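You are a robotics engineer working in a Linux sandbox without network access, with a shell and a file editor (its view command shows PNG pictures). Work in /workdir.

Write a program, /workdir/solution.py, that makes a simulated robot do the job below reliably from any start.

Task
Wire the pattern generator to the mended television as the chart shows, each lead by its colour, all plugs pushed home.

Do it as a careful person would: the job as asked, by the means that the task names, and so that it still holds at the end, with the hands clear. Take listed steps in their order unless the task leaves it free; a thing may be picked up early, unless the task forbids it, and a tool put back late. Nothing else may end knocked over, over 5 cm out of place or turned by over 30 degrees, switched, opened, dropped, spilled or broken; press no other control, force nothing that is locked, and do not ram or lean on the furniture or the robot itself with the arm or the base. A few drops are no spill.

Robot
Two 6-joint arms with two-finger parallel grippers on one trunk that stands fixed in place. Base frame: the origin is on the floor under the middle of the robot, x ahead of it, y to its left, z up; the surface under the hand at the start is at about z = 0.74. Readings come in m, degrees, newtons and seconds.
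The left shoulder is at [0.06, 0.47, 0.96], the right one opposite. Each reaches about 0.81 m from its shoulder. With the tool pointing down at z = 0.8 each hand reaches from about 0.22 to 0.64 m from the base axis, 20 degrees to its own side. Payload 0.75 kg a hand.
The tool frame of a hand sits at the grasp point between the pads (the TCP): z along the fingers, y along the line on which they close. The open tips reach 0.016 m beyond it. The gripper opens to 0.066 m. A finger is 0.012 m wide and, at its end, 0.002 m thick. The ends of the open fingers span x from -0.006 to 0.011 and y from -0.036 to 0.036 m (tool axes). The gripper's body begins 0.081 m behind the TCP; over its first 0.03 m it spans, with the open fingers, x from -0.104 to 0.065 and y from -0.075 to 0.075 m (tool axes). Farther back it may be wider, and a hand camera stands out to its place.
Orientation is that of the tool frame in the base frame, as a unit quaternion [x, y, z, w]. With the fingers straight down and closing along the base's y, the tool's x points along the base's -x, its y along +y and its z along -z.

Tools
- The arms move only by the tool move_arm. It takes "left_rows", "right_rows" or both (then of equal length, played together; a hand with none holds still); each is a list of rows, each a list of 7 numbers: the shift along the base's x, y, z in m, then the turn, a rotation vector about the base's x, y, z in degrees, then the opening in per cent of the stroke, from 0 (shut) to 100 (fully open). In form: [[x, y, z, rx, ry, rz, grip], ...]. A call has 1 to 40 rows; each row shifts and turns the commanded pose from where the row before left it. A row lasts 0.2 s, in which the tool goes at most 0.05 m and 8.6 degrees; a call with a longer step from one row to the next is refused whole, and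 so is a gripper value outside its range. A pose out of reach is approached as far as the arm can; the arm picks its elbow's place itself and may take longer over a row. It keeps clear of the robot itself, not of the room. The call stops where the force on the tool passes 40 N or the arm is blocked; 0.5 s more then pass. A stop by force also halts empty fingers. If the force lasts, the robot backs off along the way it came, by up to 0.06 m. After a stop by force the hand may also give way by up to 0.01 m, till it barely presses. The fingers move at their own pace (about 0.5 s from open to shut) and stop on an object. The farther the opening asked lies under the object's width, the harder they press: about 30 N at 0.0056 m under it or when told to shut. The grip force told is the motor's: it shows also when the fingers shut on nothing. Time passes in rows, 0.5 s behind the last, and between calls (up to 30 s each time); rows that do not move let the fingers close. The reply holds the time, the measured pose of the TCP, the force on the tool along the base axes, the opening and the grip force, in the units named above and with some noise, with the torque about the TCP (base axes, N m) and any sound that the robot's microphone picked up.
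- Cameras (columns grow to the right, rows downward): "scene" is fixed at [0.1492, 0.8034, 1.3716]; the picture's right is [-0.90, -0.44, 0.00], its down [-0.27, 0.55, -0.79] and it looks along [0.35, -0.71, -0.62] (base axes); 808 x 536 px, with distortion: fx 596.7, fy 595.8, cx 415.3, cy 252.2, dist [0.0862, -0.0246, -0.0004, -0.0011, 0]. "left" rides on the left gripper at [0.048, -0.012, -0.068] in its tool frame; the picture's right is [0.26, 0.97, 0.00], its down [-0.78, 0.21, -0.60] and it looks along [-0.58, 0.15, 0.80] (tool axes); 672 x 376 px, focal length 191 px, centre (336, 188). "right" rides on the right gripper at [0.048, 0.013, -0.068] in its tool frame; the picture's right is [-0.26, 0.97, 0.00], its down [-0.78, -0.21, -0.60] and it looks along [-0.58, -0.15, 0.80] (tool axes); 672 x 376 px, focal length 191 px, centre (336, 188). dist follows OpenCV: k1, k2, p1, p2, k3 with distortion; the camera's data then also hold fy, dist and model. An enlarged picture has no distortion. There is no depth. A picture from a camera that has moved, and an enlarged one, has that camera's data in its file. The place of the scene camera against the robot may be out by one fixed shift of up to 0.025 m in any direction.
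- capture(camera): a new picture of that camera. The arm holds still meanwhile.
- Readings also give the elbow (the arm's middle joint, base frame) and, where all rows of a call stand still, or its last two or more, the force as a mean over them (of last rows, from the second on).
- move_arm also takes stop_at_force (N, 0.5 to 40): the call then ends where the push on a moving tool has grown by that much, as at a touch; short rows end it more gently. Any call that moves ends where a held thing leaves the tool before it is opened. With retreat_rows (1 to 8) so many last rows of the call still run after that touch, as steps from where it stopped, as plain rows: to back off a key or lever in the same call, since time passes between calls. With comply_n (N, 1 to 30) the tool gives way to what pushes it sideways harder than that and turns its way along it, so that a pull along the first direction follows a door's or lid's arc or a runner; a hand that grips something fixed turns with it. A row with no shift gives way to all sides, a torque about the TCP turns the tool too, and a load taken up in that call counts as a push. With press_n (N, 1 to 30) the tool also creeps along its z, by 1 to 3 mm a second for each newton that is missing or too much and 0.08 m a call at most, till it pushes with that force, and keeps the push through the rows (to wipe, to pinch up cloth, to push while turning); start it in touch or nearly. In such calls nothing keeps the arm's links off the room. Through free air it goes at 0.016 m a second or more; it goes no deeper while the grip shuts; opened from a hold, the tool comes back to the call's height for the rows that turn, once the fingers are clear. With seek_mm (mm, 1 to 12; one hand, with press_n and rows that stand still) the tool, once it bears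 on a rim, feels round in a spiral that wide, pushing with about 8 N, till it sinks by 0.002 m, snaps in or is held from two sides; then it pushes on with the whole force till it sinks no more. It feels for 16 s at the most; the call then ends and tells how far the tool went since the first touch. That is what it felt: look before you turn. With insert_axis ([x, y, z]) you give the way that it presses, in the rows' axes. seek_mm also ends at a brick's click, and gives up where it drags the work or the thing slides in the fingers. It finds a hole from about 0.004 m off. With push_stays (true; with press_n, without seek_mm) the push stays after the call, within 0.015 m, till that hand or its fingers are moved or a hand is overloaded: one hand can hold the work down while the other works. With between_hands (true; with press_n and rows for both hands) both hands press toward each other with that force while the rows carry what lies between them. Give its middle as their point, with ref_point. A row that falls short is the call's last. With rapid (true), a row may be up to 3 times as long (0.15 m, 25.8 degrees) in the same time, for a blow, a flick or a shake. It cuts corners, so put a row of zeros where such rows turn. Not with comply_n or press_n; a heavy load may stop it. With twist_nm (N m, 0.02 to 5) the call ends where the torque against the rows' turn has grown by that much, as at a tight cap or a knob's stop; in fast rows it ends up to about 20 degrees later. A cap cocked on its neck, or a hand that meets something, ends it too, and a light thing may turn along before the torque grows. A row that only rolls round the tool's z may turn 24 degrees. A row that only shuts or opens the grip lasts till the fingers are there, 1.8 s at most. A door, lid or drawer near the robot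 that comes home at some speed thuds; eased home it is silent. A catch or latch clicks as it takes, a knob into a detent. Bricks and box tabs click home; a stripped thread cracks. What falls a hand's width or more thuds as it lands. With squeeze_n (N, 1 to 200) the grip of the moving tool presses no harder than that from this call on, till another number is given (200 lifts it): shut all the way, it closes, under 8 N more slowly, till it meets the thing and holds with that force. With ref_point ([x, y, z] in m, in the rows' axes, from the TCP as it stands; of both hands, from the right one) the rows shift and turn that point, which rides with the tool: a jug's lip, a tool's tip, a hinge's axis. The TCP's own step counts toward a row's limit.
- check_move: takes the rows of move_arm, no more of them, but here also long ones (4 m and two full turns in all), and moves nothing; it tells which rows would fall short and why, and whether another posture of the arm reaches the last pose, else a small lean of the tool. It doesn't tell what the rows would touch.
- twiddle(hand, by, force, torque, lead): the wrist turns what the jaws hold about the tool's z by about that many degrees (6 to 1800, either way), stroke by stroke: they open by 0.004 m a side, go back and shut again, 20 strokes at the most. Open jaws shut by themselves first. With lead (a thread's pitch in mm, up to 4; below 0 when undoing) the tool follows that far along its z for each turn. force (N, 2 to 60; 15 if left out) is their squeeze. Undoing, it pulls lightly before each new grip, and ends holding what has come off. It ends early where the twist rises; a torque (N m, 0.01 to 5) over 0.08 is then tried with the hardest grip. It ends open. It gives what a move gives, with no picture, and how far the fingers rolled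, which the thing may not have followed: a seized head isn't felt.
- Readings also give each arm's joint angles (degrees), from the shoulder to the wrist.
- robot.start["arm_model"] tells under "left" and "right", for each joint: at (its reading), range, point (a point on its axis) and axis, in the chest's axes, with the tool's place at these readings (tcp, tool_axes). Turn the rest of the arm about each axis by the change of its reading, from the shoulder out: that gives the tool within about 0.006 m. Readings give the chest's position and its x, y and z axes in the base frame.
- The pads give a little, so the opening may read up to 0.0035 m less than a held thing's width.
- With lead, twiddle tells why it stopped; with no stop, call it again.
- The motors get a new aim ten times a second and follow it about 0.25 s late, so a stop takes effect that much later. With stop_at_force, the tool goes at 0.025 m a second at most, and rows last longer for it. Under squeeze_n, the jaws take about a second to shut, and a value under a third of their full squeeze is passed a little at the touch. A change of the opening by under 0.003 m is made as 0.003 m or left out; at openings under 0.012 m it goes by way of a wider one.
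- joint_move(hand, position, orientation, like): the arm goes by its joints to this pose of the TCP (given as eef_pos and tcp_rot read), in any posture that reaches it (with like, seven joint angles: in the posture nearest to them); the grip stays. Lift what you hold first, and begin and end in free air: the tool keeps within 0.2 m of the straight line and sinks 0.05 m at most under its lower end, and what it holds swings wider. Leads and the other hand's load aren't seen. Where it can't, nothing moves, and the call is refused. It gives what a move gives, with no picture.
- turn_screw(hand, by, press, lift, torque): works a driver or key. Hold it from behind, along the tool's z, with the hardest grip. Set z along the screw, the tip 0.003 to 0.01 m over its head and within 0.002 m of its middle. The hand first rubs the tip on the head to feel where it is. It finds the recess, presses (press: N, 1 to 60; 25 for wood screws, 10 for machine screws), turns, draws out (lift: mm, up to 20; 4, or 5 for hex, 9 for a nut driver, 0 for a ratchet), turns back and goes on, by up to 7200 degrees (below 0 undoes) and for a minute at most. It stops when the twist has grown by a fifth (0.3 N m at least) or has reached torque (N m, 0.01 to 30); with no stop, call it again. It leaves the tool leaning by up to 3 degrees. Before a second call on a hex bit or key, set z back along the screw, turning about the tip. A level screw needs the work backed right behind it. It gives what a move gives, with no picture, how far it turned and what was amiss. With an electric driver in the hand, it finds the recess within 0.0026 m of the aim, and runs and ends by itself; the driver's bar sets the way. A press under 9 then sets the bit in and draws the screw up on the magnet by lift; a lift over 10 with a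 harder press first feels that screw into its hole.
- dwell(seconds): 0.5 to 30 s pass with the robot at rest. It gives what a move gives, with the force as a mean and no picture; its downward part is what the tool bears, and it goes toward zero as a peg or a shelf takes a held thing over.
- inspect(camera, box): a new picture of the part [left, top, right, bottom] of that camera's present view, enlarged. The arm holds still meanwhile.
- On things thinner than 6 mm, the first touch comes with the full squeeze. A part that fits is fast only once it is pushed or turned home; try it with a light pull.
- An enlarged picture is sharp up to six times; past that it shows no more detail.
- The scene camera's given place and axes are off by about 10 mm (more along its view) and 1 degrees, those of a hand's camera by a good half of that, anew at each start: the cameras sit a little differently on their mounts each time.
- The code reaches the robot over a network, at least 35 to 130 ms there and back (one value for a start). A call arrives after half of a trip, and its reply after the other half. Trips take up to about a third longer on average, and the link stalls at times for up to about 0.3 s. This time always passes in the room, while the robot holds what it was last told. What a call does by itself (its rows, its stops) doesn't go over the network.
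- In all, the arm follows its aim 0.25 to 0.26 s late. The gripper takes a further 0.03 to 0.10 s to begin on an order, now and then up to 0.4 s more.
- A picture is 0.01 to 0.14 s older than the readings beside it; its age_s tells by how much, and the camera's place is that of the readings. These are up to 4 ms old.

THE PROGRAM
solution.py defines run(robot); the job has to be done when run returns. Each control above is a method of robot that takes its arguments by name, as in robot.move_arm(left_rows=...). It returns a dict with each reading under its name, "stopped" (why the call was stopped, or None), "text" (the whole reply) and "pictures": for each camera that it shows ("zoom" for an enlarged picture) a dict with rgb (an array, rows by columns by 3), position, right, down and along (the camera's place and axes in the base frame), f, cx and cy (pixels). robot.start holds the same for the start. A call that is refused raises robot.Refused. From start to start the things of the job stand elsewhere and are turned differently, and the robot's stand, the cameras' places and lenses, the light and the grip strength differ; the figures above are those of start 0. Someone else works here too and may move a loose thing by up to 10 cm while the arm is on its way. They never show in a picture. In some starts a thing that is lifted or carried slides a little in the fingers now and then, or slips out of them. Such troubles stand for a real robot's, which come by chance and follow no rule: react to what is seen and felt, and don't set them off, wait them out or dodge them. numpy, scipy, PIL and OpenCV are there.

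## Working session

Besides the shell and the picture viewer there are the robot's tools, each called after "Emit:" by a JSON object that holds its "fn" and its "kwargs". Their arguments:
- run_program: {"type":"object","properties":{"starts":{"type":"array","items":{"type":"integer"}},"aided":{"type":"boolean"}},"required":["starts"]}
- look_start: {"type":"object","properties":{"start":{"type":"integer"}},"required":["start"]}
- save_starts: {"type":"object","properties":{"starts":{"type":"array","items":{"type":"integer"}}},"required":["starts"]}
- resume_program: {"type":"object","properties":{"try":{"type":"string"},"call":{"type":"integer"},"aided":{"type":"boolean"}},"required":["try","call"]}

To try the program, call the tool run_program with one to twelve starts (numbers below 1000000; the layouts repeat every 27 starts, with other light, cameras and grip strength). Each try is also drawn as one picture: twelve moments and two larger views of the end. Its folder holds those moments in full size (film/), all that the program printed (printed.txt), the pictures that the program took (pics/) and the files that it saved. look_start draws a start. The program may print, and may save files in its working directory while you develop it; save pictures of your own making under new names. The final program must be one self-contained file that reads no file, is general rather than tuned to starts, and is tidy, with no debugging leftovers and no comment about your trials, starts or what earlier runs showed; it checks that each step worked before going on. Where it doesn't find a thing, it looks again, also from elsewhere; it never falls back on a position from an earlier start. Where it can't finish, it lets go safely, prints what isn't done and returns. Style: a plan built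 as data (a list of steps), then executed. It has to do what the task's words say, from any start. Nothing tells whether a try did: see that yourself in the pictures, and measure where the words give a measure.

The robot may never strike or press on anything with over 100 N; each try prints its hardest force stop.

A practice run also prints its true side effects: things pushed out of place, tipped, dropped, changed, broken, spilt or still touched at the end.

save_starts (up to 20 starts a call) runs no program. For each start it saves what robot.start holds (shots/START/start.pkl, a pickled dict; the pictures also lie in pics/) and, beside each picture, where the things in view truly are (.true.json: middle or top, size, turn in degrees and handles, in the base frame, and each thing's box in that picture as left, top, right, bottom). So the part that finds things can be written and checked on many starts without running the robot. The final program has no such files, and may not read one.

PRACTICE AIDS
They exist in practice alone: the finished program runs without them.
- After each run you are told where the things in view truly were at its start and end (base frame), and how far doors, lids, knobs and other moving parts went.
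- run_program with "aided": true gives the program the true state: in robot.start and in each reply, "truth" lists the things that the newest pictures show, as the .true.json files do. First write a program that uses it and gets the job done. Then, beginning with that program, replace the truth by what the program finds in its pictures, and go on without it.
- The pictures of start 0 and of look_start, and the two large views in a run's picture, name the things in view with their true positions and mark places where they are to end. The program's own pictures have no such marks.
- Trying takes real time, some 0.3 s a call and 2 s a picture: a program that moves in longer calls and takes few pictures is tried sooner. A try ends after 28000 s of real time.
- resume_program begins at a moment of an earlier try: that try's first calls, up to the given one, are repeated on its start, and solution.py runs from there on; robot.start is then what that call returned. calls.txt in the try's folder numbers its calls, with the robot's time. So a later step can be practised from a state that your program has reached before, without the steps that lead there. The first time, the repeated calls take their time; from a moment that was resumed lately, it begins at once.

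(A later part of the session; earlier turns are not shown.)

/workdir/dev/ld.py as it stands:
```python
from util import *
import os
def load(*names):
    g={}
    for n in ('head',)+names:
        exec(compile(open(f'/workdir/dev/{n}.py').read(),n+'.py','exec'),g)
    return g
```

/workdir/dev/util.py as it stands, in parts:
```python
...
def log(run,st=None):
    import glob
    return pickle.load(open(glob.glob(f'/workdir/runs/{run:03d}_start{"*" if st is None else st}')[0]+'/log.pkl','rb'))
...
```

Emit:
{"fn": "run_program", "kwargs": {"starts": [56,58,61,62,64,65,69,73,75,77,79,55]}}

```text
start 56: the program ran to its end; ended at 1323 s after 843 calls; force stops 0; side effects: none; picture: runs/041_start56/film.png
truly, at the start (base frame, m): yellow lead middle [0.453, -0.271, 0.742]; yellow plug middle [0.439, 0.014, 0.746], turned -5.0 degrees; yellow plug middle [0.474, -0.557, 0.746], turned -174.0 degrees; white lead middle [0.24, -0.062, 0.742]; white plug middle [0.25, 0.229, 0.746], turned -2.0 degrees; white plug middle [0.232, -0.353, 0.746], turned -4.0 degrees; red lead middle [0.442, -0.136, 0.743]; red plug middle [0.485, 0.149, 0.746], turned 170.0 degrees; red plug middle [0.396, -0.421, 0.746], turned 173.0 degrees; black lead middle [0.364, -0.307, 0.742]; black plug middle [0.329, -0.021, 0.747], turned 6.0 degrees; black plug middle [0.402, -0.594, 0.747], turned 7.0 degrees; pattern generator middle [0.6, -0.023, 0.788], turned -100.0 degrees; mended television middle [0.615, -0.318, 0.862], turned -98.0 degrees; wiring chart middle [0.757, 0.043, 0.88], turned -89.0 degrees
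truly, at the end (base frame, m): yellow lead middle [0.454, -0.091, 0.765]; yellow plug middle [0.524, 0.068, 0.795], turned -99.0 degrees; yellow plug middle [0.473, -0.257, 0.795], turned 82.0 degrees; white lead middle [0.366, -0.11, 0.763]; white plug middle [0.518, 0.034, 0.795], turned -98.0 degrees; white plug middle [0.468, -0.291, 0.795], turned 83.0 degrees; red lead middle [0.413, -0.129, 0.76]; red plug middle [0.512, -0.001, 0.795], turned -100.0 degrees; red plug middle [0.463, -0.326, 0.795], turned -99.0 degrees; black lead middle [0.411, -0.156, 0.77]; black plug middle [0.501, -0.044, 0.795], turned 76.0 degrees; black plug middle [0.475, -0.212, 0.795], turned 81.0 degrees; mended television middle [0.616, -0.318, 0.862], turned -98.0 degrees; blue fuse pack middle [0.322, -0.84, 0.751], turned -84.0 degrees; green battery pack middle [0.452, -0.84, 0.749], turned -95.0 degrees
truly, parts that move: brown flat box lid flap turns from 90 (shut) to 0 (open) degrees: 0 at the start, 0 to 0 on the way, 0 at the end
found 8
ygl 15.4 laid; ygr 0.0 p13 in; rgl 2.0 laid; rgl 0.0 p13 in; rtr 10.4 laid; rtr 0.0 p15 in; bgr 0.0 p13 in; ytr 12.1 laid; ytr 0.0 p13 in; wtr 11.3 laid; wtr 0.6 p13 in; btr 0.6 laid; btr 0.3 p15 in; wgl 11.3 laid; wgl 0.6 p13 in; All eight plugs are home, as the chart shows.
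cpu 72

start 58: the program ran to its end; ended at 1308 s after 771 calls; force stops 2, the hardest at 43 N; side effects: none; picture: runs/041_start58/film.png
truly, at the start (base frame, m): yellow lead middle [0.404, -0.078, 0.744]; yellow plug middle [0.348, 0.206, 0.746], turned 9.0 degrees; yellow plug middle [0.457, -0.363, 0.746], turned -169.0 degrees; white lead middle [0.281, 0.077, 0.742]; white plug middle [0.232, 0.363, 0.746], turned 9.0 degrees; white plug middle [0.332, -0.21, 0.746], turned 7.0 degrees; red lead middle [0.398, -0.022, 0.744]; red plug middle [0.433, 0.264, 0.746], turned -9.0 degrees; red plug middle [0.35, -0.306, 0.746], turned -19.0 degrees; black lead middle [0.395, -0.113, 0.743]; black plug middle [0.456, 0.162, 0.747], turned -14.0 degrees; black plug middle [0.329, -0.384, 0.747], turned -3.0 degrees; mended television middle [0.614, -0.15, 0.862], turned -86.0 degrees; pattern generator middle [0.574, 0.141, 0.788], turned -92.0 degrees
truly, at the end (base frame, m): yellow lead middle [0.36, 0.026, 0.761]; yellow plug middle [0.487, 0.219, 0.795], turned 78.0 degrees; yellow plug middle [0.461, -0.121, 0.795], turned -88.0 degrees; white lead middle [0.349, 0.016, 0.763]; white plug middle [0.486, 0.185, 0.795], turned -93.0 degrees; white plug middle [0.463, -0.155, 0.795], turned -88.0 degrees; red lead middle [0.358, -0.005, 0.763]; red plug middle [0.484, 0.149, 0.795], turned 87.0 degrees; red plug middle [0.467, -0.19, 0.795], turned 95.0 degrees; black lead middle [0.359, -0.042, 0.764]; black plug middle [0.48, 0.105, 0.795], turned -89.0 degrees; black plug middle [0.456, -0.077, 0.795], turned -84.0 degrees
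truly, parts that move: brown flat box lid flap turns from 90 (shut) to 0 (open) degrees: 0 at the start, 0 to 0 on the way, 0 at the end; brown flat box left lid wing turns from 90 (shut) to 0 (open) degrees: 0 at the start, 0 to 0 on the way, 0 at the end
found 8
bgl 10.8 laid; bgl 0.7 p13 in; rgl 0.6 p17 in; wtr 0.0 p15p17 in; ygl 0.0 p13 in; rtr 0.6 p13 in; ytr 1.9 laid; ytr 0.0 p13 in; btr 0.0 p13 in; wgl 11.3 laid; wgl 0.6 laid; wgl 0.6 p13 in; All eight plugs are home, as the chart shows.
cpu 51

start 61: the program ran to its end; ended at 1029 s after 675 calls; force stops 0; side effects: none; picture: runs/041_start61/film.png
truly, at the start (base frame, m): yellow lead middle [0.464, -0.165, 0.742]; yellow plug middle [0.447, 0.126, 0.746], turned 2.0 degrees; yellow plug middle [0.484, -0.455, 0.746], turned 0.0 degrees; white lead middle [0.304, -0.024, 0.743]; white plug middle [0.352, 0.263, 0.746], turned 175.0 degrees; white plug middle [0.259, -0.313, 0.746], turned -9.0 degrees; red lead middle [0.388, -0.026, 0.742]; red plug middle [0.394, 0.264, 0.746], turned -179.0 degrees; red plug middle [0.384, -0.317, 0.746], turned -180.0 degrees; black lead middle [0.303, -0.013, 0.742]; black plug middle [0.299, 0.272, 0.747], turned -3.0 degrees; black plug middle [0.308, -0.298, 0.747], turned -1.0 degrees; pattern generator middle [0.584, 0.084, 0.788], turned -86.0 degrees
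truly, at the end (base frame, m): yellow lead middle [0.357, -0.02, 0.761]; yellow plug middle [0.48, -0.17, 0.795], turned -100.0 degrees; white lead middle [0.352, -0.036, 0.763]; red lead middle [0.354, -0.064, 0.761]; red plug middle [0.47, -0.239, 0.795], turned 83.0 degrees; black lead middle [0.346, -0.037, 0.763]; black plug middle [0.494, 0.038, 0.794], turned -82.0 degrees; black plug middle [0.485, -0.125, 0.794], turned 123.0 degrees; blue fuse pack middle [0.322, -0.74, 0.751], turned -84.0 degrees; green battery pack middle [0.452, -0.74, 0.749], turned -95.0 degrees; brown flat box lid flap middle [0.402, -0.834, 0.741], turned to 0.0 degrees (shut 90.0, open 0.0); mended television middle [0.624, -0.232, 0.862], turned -99.0 degrees
truly, parts that move: brown flat box lid flap turns from 90 (shut) to 0 (open) degrees: 0 at the start, 0 to 0 on the way, 0 at the end
found 8
ygl 10.4 laid; ygl 0.0 p13 in; rtr 0.0 p13 in; rgl 0.0 p13 in; wgl 0.6 p13 in; btr 0.0 p13 in; ytr 11.1 laid; ytr 0.0 p13 in; wtr 1.0 p13 in; bgl 0.0 p13 in; All eight plugs are home, as the chart shows.
cpu 45

start 62: the program ran to its end; ended at 1145 s after 681 calls; force stops 0; side effects: none; picture: runs/041_start62/film.png
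truly, at the start (base frame, m): yellow lead middle [0.459, -0.133, 0.743]; yellow plug middle [0.444, 0.149, 0.746], turned -12.0 degrees; yellow plug middle [0.508, -0.415, 0.746], turned -168.0 degrees; white lead middle [0.375, -0.077, 0.742]; white plug middle [0.322, 0.209, 0.746], turned 10.0 degrees; white plug middle [0.431, -0.363, 0.746], turned 9.0 degrees; red lead middle [0.466, -0.065, 0.743]; red plug middle [0.472, 0.222, 0.746], turned -1.0 degrees; red plug middle [0.463, -0.351, 0.746], turned -175.0 degrees; black lead middle [0.388, 0.091, 0.743]; black plug middle [0.423, 0.374, 0.747], turned 176.0 degrees; black plug middle [0.362, -0.188, 0.747], turned 7.0 degrees; pattern generator middle [0.613, 0.122, 0.788], turned -106.0 degrees; wiring chart middle [0.78, 0.23, 0.88], turned -94.0 degrees
truly, at the end (base frame, m): yellow lead middle [0.436, 0.045, 0.762]; yellow plug middle [0.548, 0.22, 0.795], turned 72.0 degrees; yellow plug middle [0.539, -0.114, 0.795], turned -98.0 degrees; white lead middle [0.409, 0.034, 0.767]; white plug middle [0.538, 0.187, 0.795], turned -43.0 degrees; red lead middle [0.434, -0.003, 0.765]; red plug middle [0.528, 0.153, 0.795], turned 72.0 degrees; black lead middle [0.392, 0.045, 0.761]; black plug middle [0.513, 0.111, 0.795], turned 70.0 degrees; black plug middle [0.545, -0.07, 0.794], turned 85.0 degrees; blue fuse pack middle [0.372, -0.69, 0.751], turned -84.0 degrees; green battery pack middle [0.502, -0.69, 0.749], turned -95.0 degrees; brown flat box lid flap middle [0.452, -0.784, 0.741], turned to 0.0 degrees (shut 90.0, open 0.0); brown flat box left lid wing middle [0.336, -0.882, 0.741], turned to 0.0 degrees (shut 90.0, open 0.0)
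truly, parts that move: brown flat box lid flap turns from 90 (shut) to 0 (open) degrees: 0 at the start, 0 to 0 on the way, 0 at the end; brown flat box left lid wing turns from 90 (shut) to 0 (open) degrees: 0 at the start, 0 to 0 on the way, 0 at the end
found 8
rgl 1.9 p17 in; ygl 1.4 p13 in; rtr 1.9 laid; rtr 0.0 p13 in; btr 0.0 p13 in; wtr 0.0 p13 in; bgl 0.0 p13 in; wgl 0.6 p15p15 in; ytr 1.2 p9 in; All eight plugs are home, as the chart shows.
cpu 45

start 64: the program ran to its end; ended at 1206 s after 791 calls; force stops 0; side effects: none; picture: runs/041_start64/film.png
truly, at the start (base frame, m): yellow lead middle [0.409, -0.052, 0.743]; yellow plug middle [0.439, 0.232, 0.746], turned -9.0 degrees; yellow plug middle [0.39, -0.333, 0.746], turned -162.0 degrees; white lead middle [0.319, -0.005, 0.742]; white plug middle [0.382, 0.279, 0.746], turned -13.0 degrees; white plug middle [0.258, -0.29, 0.746], turned -15.0 degrees; red lead middle [0.412, -0.178, 0.743]; red plug middle [0.445, 0.111, 0.746], turned 179.0 degrees; red plug middle [0.377, -0.465, 0.746], turned -6.0 degrees; black lead middle [0.441, -0.271, 0.747]; black plug middle [0.455, 0.013, 0.747], turned -169.0 degrees; black plug middle [0.423, -0.557, 0.746], turned 7.0 degrees; mended television middle [0.617, -0.244, 0.862], turned -92.0 degrees; pattern generator middle [0.558, 0.02, 0.788], turned -89.0 degrees
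truly, at the end (base frame, m): yellow lead middle [0.372, -0.049, 0.761]; yellow plug middle [0.466, 0.094, 0.795], turned -88.0 degrees; yellow plug middle [0.469, -0.199, 0.795], turned 92.0 degrees; white lead middle [0.333, -0.076, 0.761]; white plug middle [0.466, 0.058, 0.795], turned 90.0 degrees; white plug middle [0.467, -0.233, 0.795], turned -94.0 degrees; red lead middle [0.35, -0.136, 0.761]; red plug middle [0.467, 0.023, 0.795], turned -88.0 degrees; red plug middle [0.466, -0.268, 0.795], turned -93.0 degrees; black lead middle [0.399, -0.134, 0.767]; black plug middle [0.467, -0.022, 0.795], turned 89.0 degrees; black plug middle [0.468, -0.154, 0.796], turned 84.0 degrees; mended television middle [0.617, -0.244, 0.862], turned -92.0 degrees
truly, parts that move: brown flat box lid flap turns from 90 (shut) to 0 (open) degrees: 0 at the start, 0 to 0 on the way, 0 at the end
found 8
bgl 12.7 laid; bgr 0.0 p13 in; rgl 10.4 laid; rgl 1.2 laid; rgl 0.0 p13 in; ytr 14.0 laid; ytr 0.0 p13 in; ygl 0.6 p13 in; wgl 0.6 laid; wgl 0.6 p15 in; rtr 0.0 p13 in; wtr 1.2 p13 in; btr 10.5 laid; btr 0.0 p13 in; All eight plugs are home, as the chart shows.
cpu 57

start 65: the program ran to its end; ended at 1128 s after 715 calls; force stops 0; side effects: none; picture: runs/041_start65/film.png
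truly, at the start (base frame, m): yellow lead middle [0.369, 0.014, 0.742]; yellow plug middle [0.418, 0.299, 0.746], turned 177.0 degrees; yellow plug middle [0.331, -0.272, 0.746], turned -9.0 degrees; white lead middle [0.289, -0.184, 0.743]; white plug middle [0.235, 0.1, 0.746], turned 179.0 degrees; white plug middle [0.348, -0.467, 0.746], turned 11.0 degrees; red lead middle [0.391, -0.156, 0.743]; red plug middle [0.397, 0.128, 0.746], turned 177.0 degrees; red plug middle [0.396, -0.441, 0.746], turned -5.0 degrees; black lead middle [0.263, 0.034, 0.742]; black plug middle [0.266, 0.322, 0.747], turned -2.0 degrees; black plug middle [0.262, -0.254, 0.747], turned 0.0 degrees; mended television middle [0.558, -0.222, 0.862], turned -101.0 degrees; pattern generator middle [0.559, 0.104, 0.788], turned -87.0 degrees
truly, at the end (base frame, m): yellow lead middle [0.315, 0.036, 0.761]; yellow plug middle [0.465, 0.174, 0.795], turned -86.0 degrees; yellow plug middle [0.419, -0.153, 0.795], turned 99.0 degrees; white lead middle [0.313, -0.023, 0.762]; white plug middle [0.466, 0.139, 0.795], turned 92.0 degrees; white plug middle [0.412, -0.188, 0.795], turned 80.0 degrees; red lead middle [0.32, -0.027, 0.76]; red plug middle [0.469, 0.105, 0.795], turned 91.0 degrees; red plug middle [0.404, -0.222, 0.795], turned 80.0 degrees; black lead middle [0.306, -0.004, 0.763]; black plug middle [0.469, 0.06, 0.795], turned -88.0 degrees; black plug middle [0.425, -0.109, 0.794], turned -105.0 degrees; green battery pack middle [0.402, -0.74, 0.749], turned -95.0 degrees; mended television middle [0.558, -0.222, 0.862], turned -101.0 degrees; brown flat box lid flap middle [0.352, -0.834, 0.741], turned to 0.0 degrees (shut 90.0, open 0.0)
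truly, parts that move: brown flat box lid flap turns from 90 (shut) to 0 (open) degrees: 0 at the start, 0 to 0 on the way, 0 at the end
found 8
rgl 0.0 p13 in; tow; ytr 0.0 p13 in; ygl 0.0 p13 in; btr 1.3 p13 in; rtr 10.5 laid; rtr 0.0 p15 in; wgl 11.3 laid; wgl 0.6 p13 in; wtr 0.6 p13 in; bgl 1.3 p13 in; All eight plugs are home, as the chart shows.
cpu 50

start 69: the program ran to its end; ended at 1136 s after 701 calls; force stops 0; side effects: none; picture: runs/041_start69/film.png
truly, at the start (base frame, m): yellow lead middle [0.476, -0.176, 0.742]; yellow plug middle [0.424, 0.109, 0.746], turned 10.0 degrees; yellow plug middle [0.532, -0.461, 0.746], turned 8.0 degrees; white lead middle [0.334, -0.015, 0.742]; white plug middle [0.363, 0.274, 0.746], turned -6.0 degrees; white plug middle [0.307, -0.305, 0.746], turned -8.0 degrees; red lead middle [0.413, -0.025, 0.742]; red plug middle [0.431, 0.265, 0.746], turned 179.0 degrees; red plug middle [0.398, -0.316, 0.746], turned 178.0 degrees; black lead middle [0.462, -0.203, 0.748]; black plug middle [0.501, 0.084, 0.747], turned 177.0 degrees; black plug middle [0.442, -0.492, 0.746], turned -6.0 degrees; mended television middle [0.643, -0.197, 0.862], turned -86.0 degrees; pattern generator middle [0.601, 0.089, 0.788], turned -89.0 degrees
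truly, at the end (base frame, m): yellow lead middle [0.382, -0.01, 0.76]; yellow plug middle [0.509, 0.161, 0.795], turned 90.0 degrees; yellow plug middle [0.491, -0.167, 0.795], turned -88.0 degrees; white lead middle [0.374, -0.038, 0.762]; white plug middle [0.51, 0.126, 0.795], turned -81.0 degrees; white plug middle [0.492, -0.202, 0.795], turned -88.0 degrees; red lead middle [0.38, -0.063, 0.762]; red plug middle [0.511, 0.091, 0.795], turned -87.0 degrees; red plug middle [0.495, -0.236, 0.795], turned -87.0 degrees; black lead middle [0.386, -0.096, 0.764]; black plug middle [0.51, 0.045, 0.794], turned 91.0 degrees; black plug middle [0.486, -0.122, 0.795], turned 94.0 degrees; blue fuse pack middle [0.372, -0.74, 0.751], turned -84.0 degrees; green battery pack middle [0.502, -0.74, 0.749], turned -95.0 degrees; brown flat box lid flap middle [0.452, -0.834, 0.741], turned to 0.0 degrees (shut 90.0, open 0.0)
truly, parts that move: brown flat box lid flap turns from 90 (shut) to 0 (open) degrees: 0 at the start, 0 to 0 on the way, 0 at the end
found 8
bgl 12.7 laid; bgl 0.0 p13 in; ygl 1.2 p13 in; rtr 0.7 p15 in; rgl 0.3 p13 in; wgl 0.6 p17 in; wtr 0.0 p13 in; ytr 11.1 laid; ytr 0.6 p13 in; btr 0.0 p13 in; All eight plugs are home, as the chart shows.
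cpu 55

start 73: the program ran to its end; ended at 1463 s after 759 calls; force stops 0; side effects: none; picture: runs/041_start73/film.png
truly, at the start (base frame, m): yellow lead middle [0.359, -0.033, 0.743]; yellow plug middle [0.339, 0.256, 0.746], turned 4.0 degrees; yellow plug middle [0.392, -0.319, 0.746], turned -150.0 degrees; white lead middle [0.287, -0.114, 0.742]; white plug middle [0.321, 0.175, 0.746], turned -7.0 degrees; white plug middle [0.254, -0.403, 0.746], turned -9.0 degrees; red lead middle [0.408, -0.117, 0.743]; red plug middle [0.399, 0.173, 0.746], turned 0.0 degrees; red plug middle [0.412, -0.407, 0.746], turned -177.0 degrees; black lead middle [0.38, -0.227, 0.742]; black plug middle [0.442, 0.052, 0.747], turned -14.0 degrees; black plug middle [0.315, -0.506, 0.747], turned -13.0 degrees; mended television middle [0.608, -0.283, 0.862], turned -107.0 degrees; pattern generator middle [0.597, 0.033, 0.788], turned -102.0 degrees
truly, at the end (base frame, m): yellow lead middle [0.372, -0.004, 0.762]; yellow plug middle [0.523, 0.125, 0.795], turned -100.0 degrees; yellow plug middle [0.474, -0.201, 0.795], turned -109.0 degrees; white lead middle [0.371, -0.037, 0.764]; white plug middle [0.517, 0.091, 0.795], turned -100.0 degrees; white plug middle [0.465, -0.234, 0.795], turned -108.0 degrees; red lead middle [0.367, -0.051, 0.765]; red plug middle [0.509, 0.057, 0.795], turned 77.0 degrees; red plug middle [0.455, -0.268, 0.795], turned 74.0 degrees; black lead middle [0.445, -0.082, 0.772]; black plug middle [0.498, 0.013, 0.794], turned 75.0 degrees; black plug middle [0.485, -0.158, 0.795], turned 78.0 degrees; green battery pack middle [0.452, -0.79, 0.749], turned -95.0 degrees; mended television middle [0.608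, -0.283, 0.862], turned -107.0 degrees
truly, parts that move: brown flat box lid flap turns from 90 (shut) to 0 (open) degrees: 0 at the start, 0 to 0 on the way, 0 at the end
found 8
bgr 1.3 p21p21p21Could not connect the black lead in RF OUT of the generator: its plug doesn't go home.
ytr 0.0 p19 in; rtr 10.4 laid; rtr 0.3 p13 in; rgl 1.9 p13 in; wgl 0.0 p13 in; ygl 0.0 p13 in; wtr 1.6 p13 in; btr 2.0 p13 in; p15 in; All eight plugs are home, as the chart shows.
cpu 64

start 75: the program ran to its end; ended at 1138 s after 668 calls; force stops 0; side effects: none; picture: runs/041_start75/film.png
truly, at the start (base frame, m): yellow lead middle [0.451, -0.033, 0.743]; yellow plug middle [0.523, 0.25, 0.746], turned 169.0 degrees; yellow plug middle [0.39, -0.318, 0.746], turned -14.0 degrees; white lead middle [0.329, -0.069, 0.742]; white plug middle [0.336, 0.222, 0.746], turned -2.0 degrees; white plug middle [0.324, -0.36, 0.746], turned -4.0 degrees; red lead middle [0.468, -0.051, 0.742]; red plug middle [0.477, 0.233, 0.746], turned -13.0 degrees; red plug middle [0.46, -0.338, 0.746], turned -179.0 degrees; black lead middle [0.37, -0.187, 0.742]; black plug middle [0.362, 0.102, 0.747], turned 1.0 degrees; black plug middle [0.381, -0.476, 0.747], turned 1.0 degrees; pattern generator middle [0.613, 0.053, 0.788], turned -94.0 degrees; mended television middle [0.667, -0.275, 0.862], turned -103.0 degrees
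truly, at the end (base frame, m): yellow lead middle [0.406, -0.02, 0.761]; yellow plug middle [0.528, 0.134, 0.795], turned -93.0 degrees; yellow plug middle [0.528, -0.203, 0.795], turned -104.0 degrees; white lead middle [0.393, -0.053, 0.764]; white plug middle [0.525, 0.1, 0.795], turned -92.0 degrees; white plug middle [0.52, -0.237, 0.795], turned -104.0 degrees; red lead middle [0.399, -0.075, 0.76]; red plug middle [0.522, 0.065, 0.795], turned 66.0 degrees; red plug middle [0.514, -0.271, 0.795], turned 79.0 degrees; black lead middle [0.387, -0.089, 0.762]; black plug middle [0.516, 0.02, 0.794], turned 80.0 degrees; black plug middle [0.537, -0.159, 0.795], turned -96.0 degrees; blue fuse pack middle [0.372, -0.79, 0.751], turned -84.0 degrees; mended television middle [0.667, -0.275, 0.862], turned -103.0 degrees
truly, parts that move: brown flat box lid flap turns from 90 (shut) to 0 (open) degrees: 0 at the start, 0 to 0 on the way, 0 at the end
found 8
rtr 1.9 p13 in; ygl 10.0 laid; ygl 0.3 p13 in; rgl 0.6 p13 in; ytr 0.0 p13 in; bgl 0.0 p13 in; wtr 0.6 p13 in; wgl 0.6 p21 in; btr 0.0 p13 in; All eight plugs are home, as the chart shows.
cpu 42

start 77: the program ran to its end; ended at 1122 s after 702 calls; force stops 0; side effects: none; picture: runs/041_start77/film.png
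truly, at the start (base frame, m): yellow lead middle [0.282, 0.1, 0.742]; yellow plug middle [0.278, 0.391, 0.746], turned -1.0 degrees; yellow plug middle [0.288, -0.191, 0.746], turned -2.0 degrees; white lead middle [0.264, -0.112, 0.742]; white plug middle [0.266, 0.179, 0.746], turned -1.0 degrees; white plug middle [0.263, -0.403, 0.746], turned -3.0 degrees; red lead middle [0.453, -0.028, 0.742]; red plug middle [0.491, 0.261, 0.746], turned 175.0 degrees; red plug middle [0.417, -0.317, 0.746], turned 174.0 degrees; black lead middle [0.33, 0.055, 0.742]; black plug middle [0.328, 0.344, 0.747], turned 0.0 degrees; black plug middle [0.334, -0.234, 0.747], turned 0.0 degrees; pattern generator middle [0.612, 0.118, 0.788], turned -95.0 degrees; mended television middle [0.622, -0.175, 0.862], turned -100.0 degrees
truly, at the end (base frame, m): yellow lead middle [0.372, 0.071, 0.763]; yellow plug middle [0.527, 0.2, 0.794], turned -91.0 degrees; yellow plug middle [0.48, -0.11, 0.795], turned 111.0 degrees; white lead middle [0.367, 0.02, 0.764]; white plug middle [0.524, 0.165, 0.795], turned -93.0 degrees; red lead middle [0.368, -0.004, 0.761]; red plug middle [0.522, 0.13, 0.795], turned -73.0 degrees; black lead middle [0.359, 0.028, 0.76]; black plug middle [0.515, 0.086, 0.794], turned -91.0 degrees; black plug middle [0.486, -0.066, 0.794], turned -148.0 degrees; blue fuse pack middle [0.322, -0.69, 0.751], turned -84.0 degrees
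truly, parts that move: brown flat box lid flap turns from 90 (shut) to 0 (open) degrees: 0 at the start, 0 to 0 on the way, 0 at the end; brown flat box left lid wing turns from 90 (shut) to 0 (open) degrees: 0 at the start, 0 to 0 on the way, 0 at the end
found 8
rgl 10.5 laid; rgl 0.0 p13 in; rtr 10.5 laid; rtr 0.0 p15 in; btr 0.0 p13 in; ytr 0.0 p13 in; bgl 0.0 p13 in; wgl 1.0 p13 in; wtr 0.6 p15 in; ygl 0.3 p13 in; All eight plugs are home, as the chart shows.
cpu 47

start 79: the program ran to its end; ended at 1337 s after 819 calls; force stops 0; side effects: none; picture: runs/041_start79/film.png
truly, at the start (base frame, m): yellow lead middle [0.344, -0.112, 0.745]; yellow plug middle [0.355, 0.17, 0.746], turned -16.0 degrees; yellow plug middle [0.339, -0.392, 0.746], turned -177.0 degrees; white lead middle [0.35, -0.026, 0.742]; white plug middle [0.374, 0.257, 0.746], turned -6.0 degrees; white plug middle [0.324, -0.307, 0.747], turned -161.0 degrees; red lead middle [0.429, 0.003, 0.742]; red plug middle [0.405, 0.293, 0.746], turned -173.0 degrees; red plug middle [0.455, -0.287, 0.746], turned -174.0 degrees; black lead middle [0.362, -0.229, 0.744]; black plug middle [0.389, 0.057, 0.747], turned 176.0 degrees; black plug middle [0.353, -0.518, 0.747], turned -2.0 degrees; pattern generator middle [0.575, 0.009, 0.788], turned -106.0 degrees; mended television middle [0.632, -0.28, 0.862], turned -95.0 degrees; wiring chart middle [0.747, 0.063, 0.88], turned -91.0 degrees
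truly, at the end (base frame, m): yellow lead middle [0.372, -0.053, 0.763]; yellow plug middle [0.507, 0.106, 0.795], turned -104.0 degrees; yellow plug middle [0.485, -0.227, 0.795], turned -96.0 degrees; white lead middle [0.366, -0.08, 0.761]; white plug middle [0.499, 0.072, 0.795], turned 73.0 degrees; white plug middle [0.482, -0.262, 0.795], turned 87.0 degrees; red lead middle [0.372, -0.096, 0.76]; red plug middle [0.489, 0.039, 0.795], turned -82.0 degrees; red plug middle [0.479, -0.297, 0.795], turned 86.0 degrees; black lead middle [0.368, -0.137, 0.765]; black plug middle [0.475, -0.004, 0.795], turned 21.0 degrees; black plug middle [0.487, -0.183, 0.795], turned -91.0 degrees; blue fuse pack middle [0.322, -0.79, 0.751], turned -84.0 degrees; green battery pack middle [0.452, -0.79, 0.749], turned -95.0 degrees; mended television middle [0.632, -0.28, 0.862], turned -95.0 degrees
truly, parts that move: brown flat box lid flap turns from 90 (shut) to 0 (open) degrees: 0 at the start, 0 to 0 on the way, 0 at the end
found 8
rtr 10.6 laid; rtr 0.0 p15 in; tow; bgl 0.3 p13 in; wtr 12.1 laid; wtr 10.7 laid; wtr 0.0 p17 in; ygl 12.1 laid; ygl 0.0 p9 in; ytr 0.0 p13 in; wgl 0.0 p13 in; rgl 0.0 p13 in; btr 0.0 p13 in; All eight plugs are home, as the chart shows.
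cpu 79

start 55: the program ran to its end; ended at 1028 s after 672 calls; force stops 0; side effects: none; picture: runs/041_start55/film.png
truly, at the start (base frame, m): yellow lead middle [0.388, -0.065, 0.743]; yellow plug middle [0.358, 0.221, 0.746], turned 5.0 degrees; yellow plug middle [0.415, -0.35, 0.746], turned -171.0 degrees; white lead middle [0.358, -0.165, 0.742]; white plug middle [0.314, 0.123, 0.746], turned 8.0 degrees; white plug middle [0.402, -0.452, 0.746], turned 6.0 degrees; red lead middle [0.497, -0.133, 0.742]; red plug middle [0.516, 0.157, 0.746], turned 178.0 degrees; red plug middle [0.481, -0.424, 0.746], turned 177.0 degrees; black lead middle [0.411, 0.017, 0.743]; black plug middle [0.428, 0.3, 0.747], turned -5.0 degrees; black plug middle [0.391, -0.267, 0.747], turned -174.0 degrees; pattern generator middle [0.638, 0.08, 0.788], turned -87.0 degrees; mended television middle [0.671, -0.196, 0.862], turned -88.0 degrees
truly, at the end (base frame, m): yellow lead middle [0.402, -0.008, 0.762]; yellow plug middle [0.544, 0.15, 0.795], turned -86.0 degrees; yellow plug middle [0.52, -0.16, 0.795], turned 93.0 degrees; white lead middle [0.404, -0.052, 0.763]; white plug middle [0.546, 0.115, 0.795], turned -81.0 degrees; white plug middle [0.521, -0.196, 0.795], turned -88.0 degrees; red lead middle [0.407, -0.075, 0.76]; red plug middle [0.547, 0.08, 0.795], turned 91.0 degrees; red plug middle [0.52, -0.23, 0.795], turned 93.0 degrees; black lead middle [0.398, -0.014, 0.761]; black plug middle [0.547, 0.036, 0.794], turned -85.0 degrees; black plug middle [0.515, -0.115, 0.794], turned 96.0 degrees
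found 8
rgl 10.4 laid; rgl 0.0 p13 in; btr 12.1 laid; btr 0.0 p13 in; ytr 0.0 p13 in; rtr 0.0 p13 in; bgl 0.0 p9 in; ygl 0.0 p13 in; wgl 0.6 p13 in; wtr 0.6 p13 in; All eight plugs are home, as the chart shows.
cpu 44
```

```bash
cd /workdir/dev; cat sheet.py shw.py; ls ../runs/041_start61/film; python tr.py 41 58 | grep -n STOP | grep -v "None" | head; python sheet.py 41 56 58 61 62 64 65 69 73 75 77 79 55
```

```text
from util import *
import sys
run=int(sys.argv[1]); ims=[]
for st in map(int,sys.argv[2:]):
    last=None; n=0; pend=None
    for k,v in log(run,st):
        if k=='call': n=v[0]
        elif k=='note' and v[0]=='clutter': last=v
        elif k=='note' and v[0]=='hold':
            im=gam(np.clip(last[2],0,255).astype(np.uint8),.7)[20:-20,20:-20].transpose(1,0,2)[::-1,::-1].copy(); im=cv2.resize(im,None,fx=1.25,fy=1.25)
            h=v[3]; cv2.putText(im,'%d:%d'%(st,n),(2,12),0,.4,(0,0,0),1); cv2.putText(im,'c%.0f b%.0f'%(h['cost'],h['back']*1e3)+'R'*(h['raised']>0),(2,146),0,.4,(0,0,0),1)
            pend=im if h['cost']>=10 else None
            if pend is not None: ims.append(im)
save('/tmp/o.png',grid(ims,9)); print(len(ims))
from util import *
import sys
def overlay_all(run,st,a,b,cols=3,out='/tmp/o.png',scale=.75):
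    from ld import load
    g=load('v_core','v_panel','v_hand','v_arm','v_bench','v_plug')
    L=dlog(run,st); ims=[]; cur=None
    for k,v in L:
        if k=='call':
            n,name,kw,r=v
            cur=None
            if r['pictures'] and name in('inspect','capture') and a<=n<=b:
                p=list(r['pictures'].values())[0]; cur=[gam(p['rgb'],.7).copy(),g['View'](p)]; ims.append(cur[0])
                cv2.putText(cur[0],str(n),(4,20),0,.7,(255,0,255),2)
        elif k=='note' and cur and v[0]=='plugfit':
            P,_=g['SHAPES'][v[1]].outline(v[2])
            for u in cur[1].project(P): cv2.circle(cur[0],(int(u[0]*4),int(u[1]*4)),5,(0,255,0),-1,cv2.LINE_AA,2)
            cv2.putText(cur[0],'%.2f'%v[3],(64,20),0,.7,(255,0,255),2)
    ims=[cv2.resize(i,None,fx=scale,fy=scale,interpolation=cv2.INTER_AREA) for i in ims]
    save(out,grid(ims,cols)); print(len(ims))
if __name__=='__main__': overlay_all(*map(int,sys.argv[1:5]))
00_0s.png
01_40s.png
02_80s.png
03_122s.png
04_175s.png
05_243s.png
06_342s.png
07_468s.png
08_647s.png
09_762s.png
10_895s.png
11_1029s.png
27
```

View /tmp/o.png

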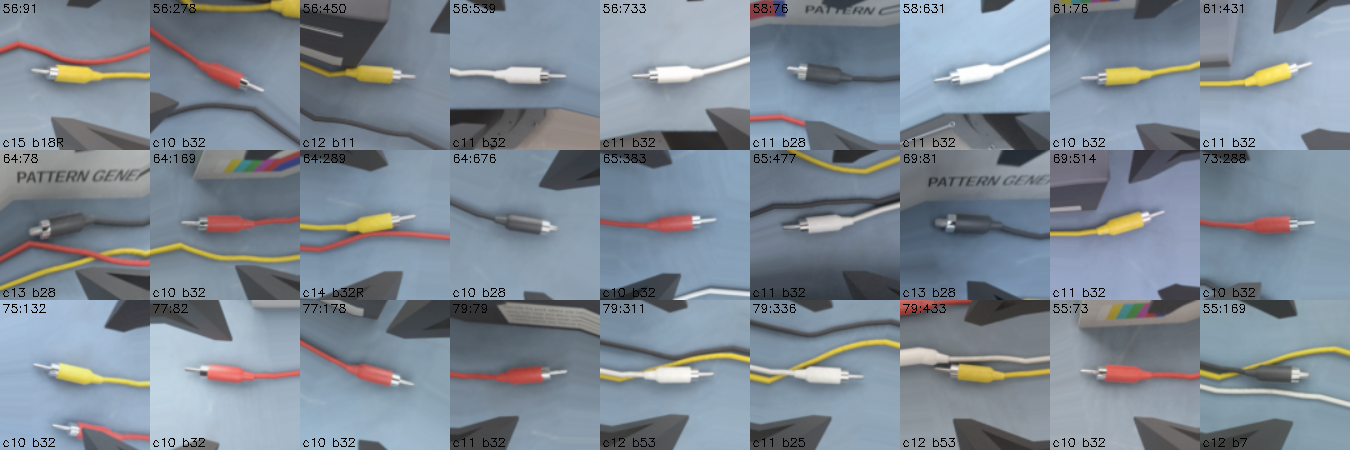

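```bash
cd /workdir/dev && python - <<'E'
from util import *
for k,v in log(41,58):
    if k=='call' and v[3]['stopped']: print(v[0],v[1],len(v[2].get('left_rows',v[2].get('right_rows',[]))),[x for x in v[2]],str(v[3]['stopped'])[:200],v[3]['left_ft_force'],v[3]['right_ft_force'])
E
head -c 600 ../runs/041_start58/calls.txt; ls ../runs/041_start58/pics | tail -5; ls ../runs/041_start58/pics | wc -l; python tr.py 41 73 70 260 plugfit match | cut -c1-150 | head -90
```

```text
290 move_arm 2 ['right_rows'] stopped in row 1 (right hand): the force on the tool passed its limit at 40 N (the readings are from after the stop); the commanded pose is now the measured one [0.5, 0.0, -0.4] [0.0, 0.2, 2.2]
297 move_arm 29 ['right_rows'] stopped in row 16 (right hand): the force on the tool passed its limit at 43 N (the readings are from after the stop); the commanded pose is now the measured one [-0.3, 0.4, 0.3] [-3.8, -2.6, 6.3]
1 4.1 s move_arm
2 4.2 s capture
3 4.4 s inspect
4 7.2 s move_arm
5 11.2 s move_arm
6 11.4 s capture
7 11.5 s inspect
8 14.2 s move_arm
9 19.3 s move_arm
10 19.4 s capture
11 20.7 s inspect
12 26.0 s move_arm
13 29.9 s move_arm
14 30.1 s capture
15 31.5 s inspect
16 35.5 s move_arm
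17 41.4 s move_arm
18 41.5 s inspect
19 44.4 s move_arm
20 44.5 s inspect
21 48.8 s move_arm
22 49.0 s inspect
23 51.9 s move_arm
24 52.0 s inspect
25 56.1 s move_arm
26 56.2 s inspect
27 58.8 s move_arm
28 59.0 s inspect
29 62.7 s move_arm
30 62.8 s inspect
31 67.5 s move_arm
32 75.9 s move_arm
33 76.0 s inspect
34824_zoom.png
826_zoom.json
826_zoom.png
827_zoom.json
827_zoom.png
434
71 survey black 0.80 [200 100 747] False
72 survey black 0.73 [598 364 747] False
78 survey white 1.07 [254 -398 746] True
79 survey black 0.85 [196 -260 747] False
80 survey black 0.82 [318 -500 747] True
84 HOLD the black lead in RF OUT of the generator right tilt30 roll-10 back30 raised0.0 bite3.3 open23 False
96 down 1.5 [1.4 1.4 1.6] [0.6 -0.4 -0.0] [-6 -5 4]
100 taken 0.0122 0.0122 back28.0 bite1.9 y-0.1 tilt29.5 yaw0.1
107 measure [-27.7 0.2 4.2] [7.9 -0.5 -1.0] back27.7 bite1.3 y0.1 tilt28.9 yaw1.4
108  adv 9.7 [-17.3 -1.0 -0.6] [-6 -14 2]
109  adv 4.0 [-14.3 2.0 0.3] [-6 -12 1]
110  adv 4.0 [-10.1 1.0 -0.3] [-5 -13 1]
111  adv 3.1 [-6.8 0.1 -0.3] [-6 -14 2]
113 measure [-6.7 0.5 -0.9] [8.0 1.2 0.3] back27.6 bite1.0 y0.0 tilt29.9 yaw1.3
114  adv 2.8 [-5.9 0.8 -0.3] [-4 -10 2]
115  adv 2.8 [-2.3 1.3 -0.8] [-6 -14 1]
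116  adv 2.8 [0.3 0.2 -0.1] [-3 -7 2]
117  adv 2.0 [0.8 0.4 -0.1] [-8 -16 3]
118 push 3 [2.2 0.3 0.1] ('', array([-4.,  0.,  2.]), array([ 0.3,  0.2, -0.4]))
119 push 4 [2.9 0.2 -0.0] ('', array([-3.,  2.,  3.]), array([ 0.5, -0.1, -0.6]))
120 push 5 [3.4 0.1 -0.0] ('', array([-10.,  -8.,   2.]), array([ 0.2, -0.4, -0.5]))
121 push 6 [3.5 0.2 -0.1] ('', array([-11., -11.,   3.]), array([ 0.2, -0.4, -0.5]))
122 push 9 [4.3 0.6 -0.2] ('', array([-18., -16.,   2.]), array([ 0. , -0.3, -0.3]))
123 push 12 [4.8 0.6 -0.2] ('', array([-16., -10.,   2.]), array([-0.4, -0.2,  0.2]))
126 measure [4.9 0.0 0.1] [7.5 -0.4 0.5] back27.6 bite1.1 y-0.0 tilt29.8 yaw1.0
131 !! check 0.83 [ 4.9 -0.1  0. ] 2.0 False
138 !! regrip 0.0055 [-0.1  0.2 -0.6]
139 push 5 [4.5 -2.1 0.8] ('', array([-7., -6., -3.]), array([-0.4,  0.1,  0.5]), 0.0055)
140 push 9 [5.0 -0.3 3.5] ('', array([-13., -11.,  -2.]), array([-0.2,  0.1,  0.5]), 0.0055)
141 push 13 [6.0 1.0 0.2] ('', array([-11.,  -2.,  -3.]), array([-0.2, -0.5,  0.9]), 0.0055)
142 push 13 [6.1 0.1 0.5] ('', array([-10.,   4.,  -3.]), array([-0.1, -0.4,  0.4]), 0.0055)
143 push 15 [6.3 0.5 2.8] ('', array([-13.,  -6.,  -2.]), array([ 0.1, -0.4,  0. ]), 0.0055)
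144 push 17 [6.6 0.7 0.9] ('', array([-13.,  -4.,  -3.]), array([-0. , -0.5,  0.6]), 0.0058)
145 push 19 [6.7 2.1 1.9] ('', array([-8., 12., -2.]), array([ 0.5, -0.6,  0.3]), 0.0058)
146 push 21 [7.0 -0.2 -0.5] ('', array([-10.,   4.,  -4.]), array([-0.1, -0.6,  0.5]), 0.0058)
147 push 21 [6.8 1.2 3.1] ('', array([-15.,  -9.,  -3.]), array([-0.2, -0.3,  0.7]), 0.0058)
148 push 21 [6.9 0.9 2.5] ('', array([-9.,  5., -2.]), array([ 0.1, -0.1,  0.4]), 0.0055)
154 !! check 0.83 [5.4 0.2 0. ] 1.4 False
161 !! regrip 0.0055 [-0.7  0.7  0.4]
162 push 5 [4.8 -0.3 -1.4] ('', array([-1.,  6., -5.]), array([-0.1, -0.6,  1. ]), 0.0053)
163 push 9 [5.1 -0.3 -0.6] ('', array([-3., 14., -1.]), array([ 0.2, -0.6,  0.9]), 0.0053)
164 push 13 [4.9 -1.3 0.2] ('', array([-8.,  8., -3.]), array([ 0.2, -0.5,  0.7]), 0.0055)
165 push 15 [5.2 -0.5 3.6] ('', array([-14.,  -7.,  -2.]), array([-0. , -0.5,  0.4]), 0.0055)
166 push 15 [5.8 -0.4 1.6] ('', array([-11.,   1.,  -1.]), array([-0. , -0.4,  0.1]), 0.0055)
167 push 15 [6.2 -0.5 -0.2] ('', array([-16., -11.,  -2.]), array([ 0.1, -0.4, -0. ]), 0.0055)
168 push 15 [6.4 0.6 -2.2] ('', array([-12.,  -2.,  -3.]), array([ 0.2, -0.1,  0.2]), 0.0055)
169 push 17 [6.6 -0.4 -1.9] ('', array([-12.,  -2.,  -2.]), array([-0.1, -0.1,  0.5]), 0.0055)
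170 push 19 [6.9 -0.2 -1.4] ('', array([-11.,   3.,  -4.]), array([-0. , -0.2,  0.5]), 0.0058)
171 push 19 [6.8 0.5 1.0] ('', array([-14.,  -6.,  -3.]), array([ 0. , -0.1,  0.4]), 0.0058)
172 push 21 [6.9 0.8 -0.7] ('', array([-10.,   5.,  -4.]), array([ 0.2, -0.3,  0.6]), 0.0058)
173 push 21 [6.8 0.9 0.8] ('', array([-9.,  4., -4.]), array([ 0.1, -0.4,  0.5]), 0.0058)
174 push 21 [6.9 -0.1 0.4] ('', array([-15.,  -8.,  -4.]), array([-0. , -0.3,  0.4]), 0.0055)
180 !! check 0.8 [5.3 0.1 0. ] 1.2 False
187 !! regrip 0.0053 [-1.4 -0.4  0.5]
188 push 5 [4.3 0.4 -1.3] ('', array([-4.,  1., -3.]), array([ 0.4, -0.3,  0.6]), 0.0053)
189 push 9 [4.6 0.3 -0.7] ('', array([-8.,  3., -3.]), array([ 0.3, -0.3,  0.8]), 0.0053)
190 push 13 [4.7 1.5 0.1] ('', array([-7., 10., -2.]), array([ 0.4, -0.4,  0.8]), 0.0053)
191 push 15 [5.0 1.3 1.1] ('', array([-16., -12.,  -2.]), array([ 0.3, -0.4,  0.7]), 0.0053)
192 push 17 [5.3 1.9 0.4] ('', array([-13.,  -4.,  -3.]), array([ 0.4, -0.8,  0.9]), 0.0053)
193 push 17 [5.7 1.7 -1.0] ('', array([-7., 12., -1.]), array([ 0.7, -0.8,  0.5]), 0.0053)
194 push 17 [5.5 1.2 0.3] ('', array([-14.,  -9.,  -2.]), array([ 0.4, -0.5,  0.6]), 0.0055)
195 push 19 [6.1 1.2 -0.5] ('', array([-10.,   5.,  -2.]), array([ 0.1, -0.4,  0.7]), 0.0055)
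196 push 19 [6.5 1.8 -0.7] ('', array([-9.,  5., -1.]), array([ 0.5, -0.1,  0.5]), 0.0055)
197 push 19 [6.8 2.2 -1.2] ('', array([-8., 11., -1.]), array([ 0.6, -0.1,  0.7]), 0.0055)
198 push 19 [6.9 1.7 -1.4] ('', array([-11.,   3.,  -4.]), array([ 0.1, -0.3,  1. ]), 0.0058)
199 push 21 [6.7 2.3 -0.1] ('', array([-9.,  4., -3.]), array([ 0.1, -0.4,  1. ]), 0.0058)
200 push 21 [7.0 1.6 -1.3] ('', array([-14.,  -7.,  -4.]), array([-0.2, -0.6,  1.3]), 0.0058)
201 push 21 [7.1 1.1 -1.7] ('', array([-10.,   3.,  -3.]), array([-0.1, -0.6,  1.3]), 0.0058)
207 !! check 0.87 [7.  0.3 0. ] 1.9 False
207 !! its plug doesn't go home
210 HOLD the yellow lead in VIDEO of the television right tilt30 roll0 back34 raised0.0 bite4.4 open22 False
223 down 0.5 [0.8 0.7 0.5] [0.2 -0.4 0.2] [-0 0 8]
227 taken 0.0106 0.0106 back34.6 bite3.5 y-0.1 tilt31.9 yaw-0.0
233 measure [-26.9 -1.0 1.5] [-0.3 0.3 0.0] back34.6 bite3.9 y-0.0 tilt32.1 yaw0.2
234  adv 8.9 [-17.1 -0.6 0.1] [-3 -7 2]
235  adv 4.0 [-13.3 0.5 -0.1] [-4 -7 2]
236  adv 4.0 [-9.1 -0.1 0.5] [-3 -6 4]
237  adv 2.1 [-7.1 -0.2 -0.4] [-3 -5 2]
239 measure [-7.4 0.3 -1.2] [-0.4 -0.4 0.1] back34.5 bite3.5 y-0.0 tilt31.8 yaw-0.1
240  adv 2.8 [-4.3 -0.2 -1.3] [-3 -6 2]
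241  adv 2.8 [-2.0 -0.2 -0.4] [-3 -5 2]
242  adv 2.8 [0.6 1.7 1.1] [-3 -6 3]
243  adv 2.0 [1.7 1.0 -0.8] [-5 -7 4]
244  adv 2.0 [1.6 1.1 -0.9] [-6 -8 4]
245 push 3 [4.3 0.5 -0.3] ('', array([-4.,  0.,  1.]), array([ 0.4, -0.5, -0.4]))
246 push 6 [5.1 0.2 -0.5] ('', array([-8., -2.,  1.]), array([ 0.6, -0.5, -0.4]))
247 push 9 [7.5 0.5 -0.3] ('', array([-9., -2.,  1.]), array([ 0.3, -0.5,  0.3]))
248 push 12 [8.6 0.5 -0.6] ('', array([-15.,  -6.,  -0.]), array([-0.2, -0.1,  1.1]))
251 measure [8.5 -0.0 -0.1] [0.1 -0.8 0.3] back34.4 bite3.5 y-0.1 tilt31.1 yaw0.2
256 !! check 0.93 [ 8.1 -0.1  0. ] -0.7 False
```

```bash
cd /workdir/dev && python tr.py 41 73 660 720 plugfit match adv | grep -v " adv" | cut -c1-150 | tail -32; echo ------; python tr.py 41 58 255 335 plugfit match | cut -c1-150
```

```text
663 taken 0.0118 0.0118 back27.0 bite3.2 y0.0 tilt19.6 yaw0.1
669 measure [-25.4 -0.1 1.3] [0.0 0.1 -0.5] back26.9 bite2.8 y0.0 tilt19.7 yaw0.7
675 measure [-8.0 1.9 0.1] [0.4 -0.6 -0.0] back26.9 bite2.7 y0.1 tilt19.8 yaw0.9
681 push 3 [3.0 -0.3 -0.5] ('', array([-7., -7.,  1.]), array([-0.2, -0.1, -0.3]))
682 push 4 [3.2 -0.3 -0.6] ('', array([-8., -7.,  1.]), array([-0.2,  0.1, -0. ]))
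683 push 6 [3.5 -0.2 -0.6] ('', array([-9., -3.,  3.]), array([-0.3,  0.1,  0.1]))
684 push 9 [4.3 -0.3 -0.5] ('', array([-12.,  -3.,   2.]), array([-0.4,  0.1,  0.5]))
685 push 12 [5.4 -0.0 -0.6] ('', array([-13.,  -2.,   1.]), array([-0.4,  0.1,  0.8]))
688 measure [5.1 0.3 0.2] [-0.6 -0.8 1.7] back26.9 bite2.9 y-0.2 tilt18.8 yaw0.1
693 !! check 0.85 [ 5.  -0.6  0. ] 0.1 False
700 !! regrip 0.0053 [-0.2  0.8  1.5]
701 push 5 [5.9 -2.0 -2.7] ('', array([-4.,  2., -2.]), array([-0.6,  0.2,  0.4]), 0.0053)
702 push 9 [6.2 -2.2 -2.4] ('', array([-11.,  -4.,  -1.]), array([-0.8,  0.1,  0.3]), 0.0053)
703 push 13 [8.0 -2.5 -2.5] ('', array([-12.,   0.,  -2.]), array([-1. ,  0.1, -0.1]), 0.0053)
704 STOP None snap
704 push 13 [9.3 -2.7 -2.9] ('snap', array([-13.,   1.,  -3.]), array([-0.9,  0.2,  0.1]), 0.0055)
710 !! check 0.91 [ 8.2 -0.6  0. ] -0.2 True
713 !! check 0.83 [5.3 0.3 0. ] 1.2 False
720 !! regrip 0.0053 [-1.1  0.5 -0.2]
------
260 measure [-26.2 -0.6 1.3] [-0.3 0.3 -0.6] back33.2 bite3.3 y0.0 tilt31.3 yaw0.6
261  adv 8.2 [-17.8 -1.2 0.7] [-5 -4 3]
262  adv 4.0 [-13.3 -0.4 -0.7] [-5 -5 2]
263  adv 4.0 [-9.7 1.4 0.3] [-5 -5 3]
264  adv 2.7 [-7.2 1.2 0.0] [-6 -5 2]
266 measure [-7.4 1.1 0.1] [0.3 -0.4 -0.1] back33.3 bite3.5 y0.1 tilt31.0 yaw0.6
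267  adv 2.8 [-3.9 0.5 -0.2] [-5 -5 2]
268  adv 2.8 [-1.8 0.4 -0.0] [-5 -4 2]
269  adv 2.8 [0.6 0.0 0.6] [-6 -5 2]
270  adv 2.0 [1.5 0.1 -0.7] [-7 -6 3]
271  adv 2.0 [1.6 0.1 -0.7] [-10 -8 4]
272 push 3 [3.0 -0.3 -0.4] ('', array([-3.,  1., -1.]), array([-0.3,  0. ,  0.2]))
273 push 6 [3.5 -0.6 -0.3] ('', array([-7., -3.,  1.]), array([-0.5, -0.1,  0.5]))
274 push 9 [4.3 -0.3 -0.5] ('', array([-10.,  -2.,  -0.]), array([-0.6, -0.1,  1. ]))
275 push 12 [6.3 -0.1 -0.4] ('', array([-12.,  -3.,  -0.]), array([-0.4, -0.1,  0.9]))
278 measure [6.5 0.1 -0.4] [-0.7 0.1 1.7] back33.3 bite3.5 y0.0 tilt31.0 yaw0.1
283 !! check 0.92 [ 5.7 -0.   0. ] -0.6 False
290 STOP stopped in row 1 (right hand): the force on the tool passed its limit at 40 N (the readings are None
290 !! regrip 0.0057 [ 1.3 -0.9 -0.7]
291 push 5 [6.5 1.3 3.8] ('', array([-6., -1.,  4.]), array([ 0.1, -0.2,  0.1]), 0.0032)
292 push 9 [7.7 1.1 4.5] ('', array([-10.,  -0.,   6.]), array([ 0.5, -0.8, -0.2]), 0.0035)
293 push 13 [9.4 1.5 5.1] ('', array([-15.,  -2.,  10.]), array([ 0.4, -0.8, -0. ]), 0.0035)
294 push 13 [9.9 1.7 4.6] ('', array([-18.,  -1.,  12.]), array([ 0.3, -0.6, -0. ]), 0.0038)
295 push 13 [10.1 1.8 4.5] ('', array([-22.,  -5.,  15.]), array([ 0.6, -0.5, -0.3]), 0.0038)
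296 push 15 [10.1 2.2 4.4] ('', array([-23.,  -4.,  16.]), array([ 0.8, -0.5, -0. ]), 0.0038)
297 STOP stopped in row 16 (right hand): the force on the tool passed its limit at 43 N (the readings ar None
303 !! check 0.95 [6.  0.3 0. ] -1.0 False
310 !! regrip 0.0054 [-1.4  0.1  0.6]
311 push 5 [5.8 0.4 -0.5] ('', array([-4.,  2.,  1.]), array([-0. , -0.5, -0.4]), 0.0054)
312 push 9 [6.0 0.5 -0.9] ('', array([-10.,  -1.,  -0.]), array([-0.5, -0.4,  0.4]), 0.0054)
313 push 13 [6.5 -0.3 -1.3] ('', array([-12.,   1.,   0.]), array([-0.4, -0.2,  0.4]), 0.0054)
314 push 13 [7.6 -1.1 -0.5] ('', array([-11.,   2.,  -0.]), array([-0.3,  0. , -0. ]), 0.0054)
315 push 13 [8.2 -0.6 -0.5] ('', array([-15.,  -3.,   0.]), array([-0.1,  0.1, -0.8]), 0.0054)
316 push 13 [8.7 0.5 -1.4] ('', array([-14.,   2.,   1.]), array([-0.2,  0.1, -0.1]), 0.0054)
317 push 13 [8.9 0.4 -1.1] ('', array([-14.,   1.,   0.]), array([-0.2,  0.1,  0.1]), 0.0054)
318 push 15 [9.2 0.1 -1.0] ('', array([-14.,   3.,  -1.]), array([-0.1,  0. ,  0. ]), 0.0054)
319 push 15 [9.6 0.8 -0.4] ('', array([-15.,   3.,   2.]), array([ 0.2, -0.2, -0.4]), 0.0054)
320 push 15 [9.9 0.4 -0.8] ('', array([-17.,   0.,   2.]), array([-0.1, -0.1,  0. ]), 0.0054)
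321 push 15 [10.4 0.4 -0.7] ('', array([-13.,   3.,   1.]), array([-0.1, -0.2,  0. ]), 0.0054)
322 push 15 [11.1 0.5 -0.5] ('', array([-16.,   0.,   3.]), array([-0.5, -0.1,  0.4]), 0.0054)
323 push 15 [11.3 0.6 -0.9] ('', array([-15.,   3.,   1.]), array([-0.4,  0.1,  0.3]), 0.0054)
324 push 17 [11.8 0.4 -1.0] ('', array([-18.,   2.,   4.]), array([-0. ,  0. , -0.2]), 0.0054)
325 push 17 [12.6 0.0 -0.6] ('', array([-17.,   2.,   1.]), array([ 0. , -0.1, -0.3]), 0.0057)
326 STOP None snap
326 push 17 [13.0 -0.1 -0.9] ('snap', array([-16.,   3.,   3.]), array([-0. , -0. , -0.1]), 0.0057)
332 !! check 0.94 [12.5 -0.   0. ] -0.4 True
```

```bash
cd /workdir/dev && python shw.py 41 58 275 312
```

```text
8
```

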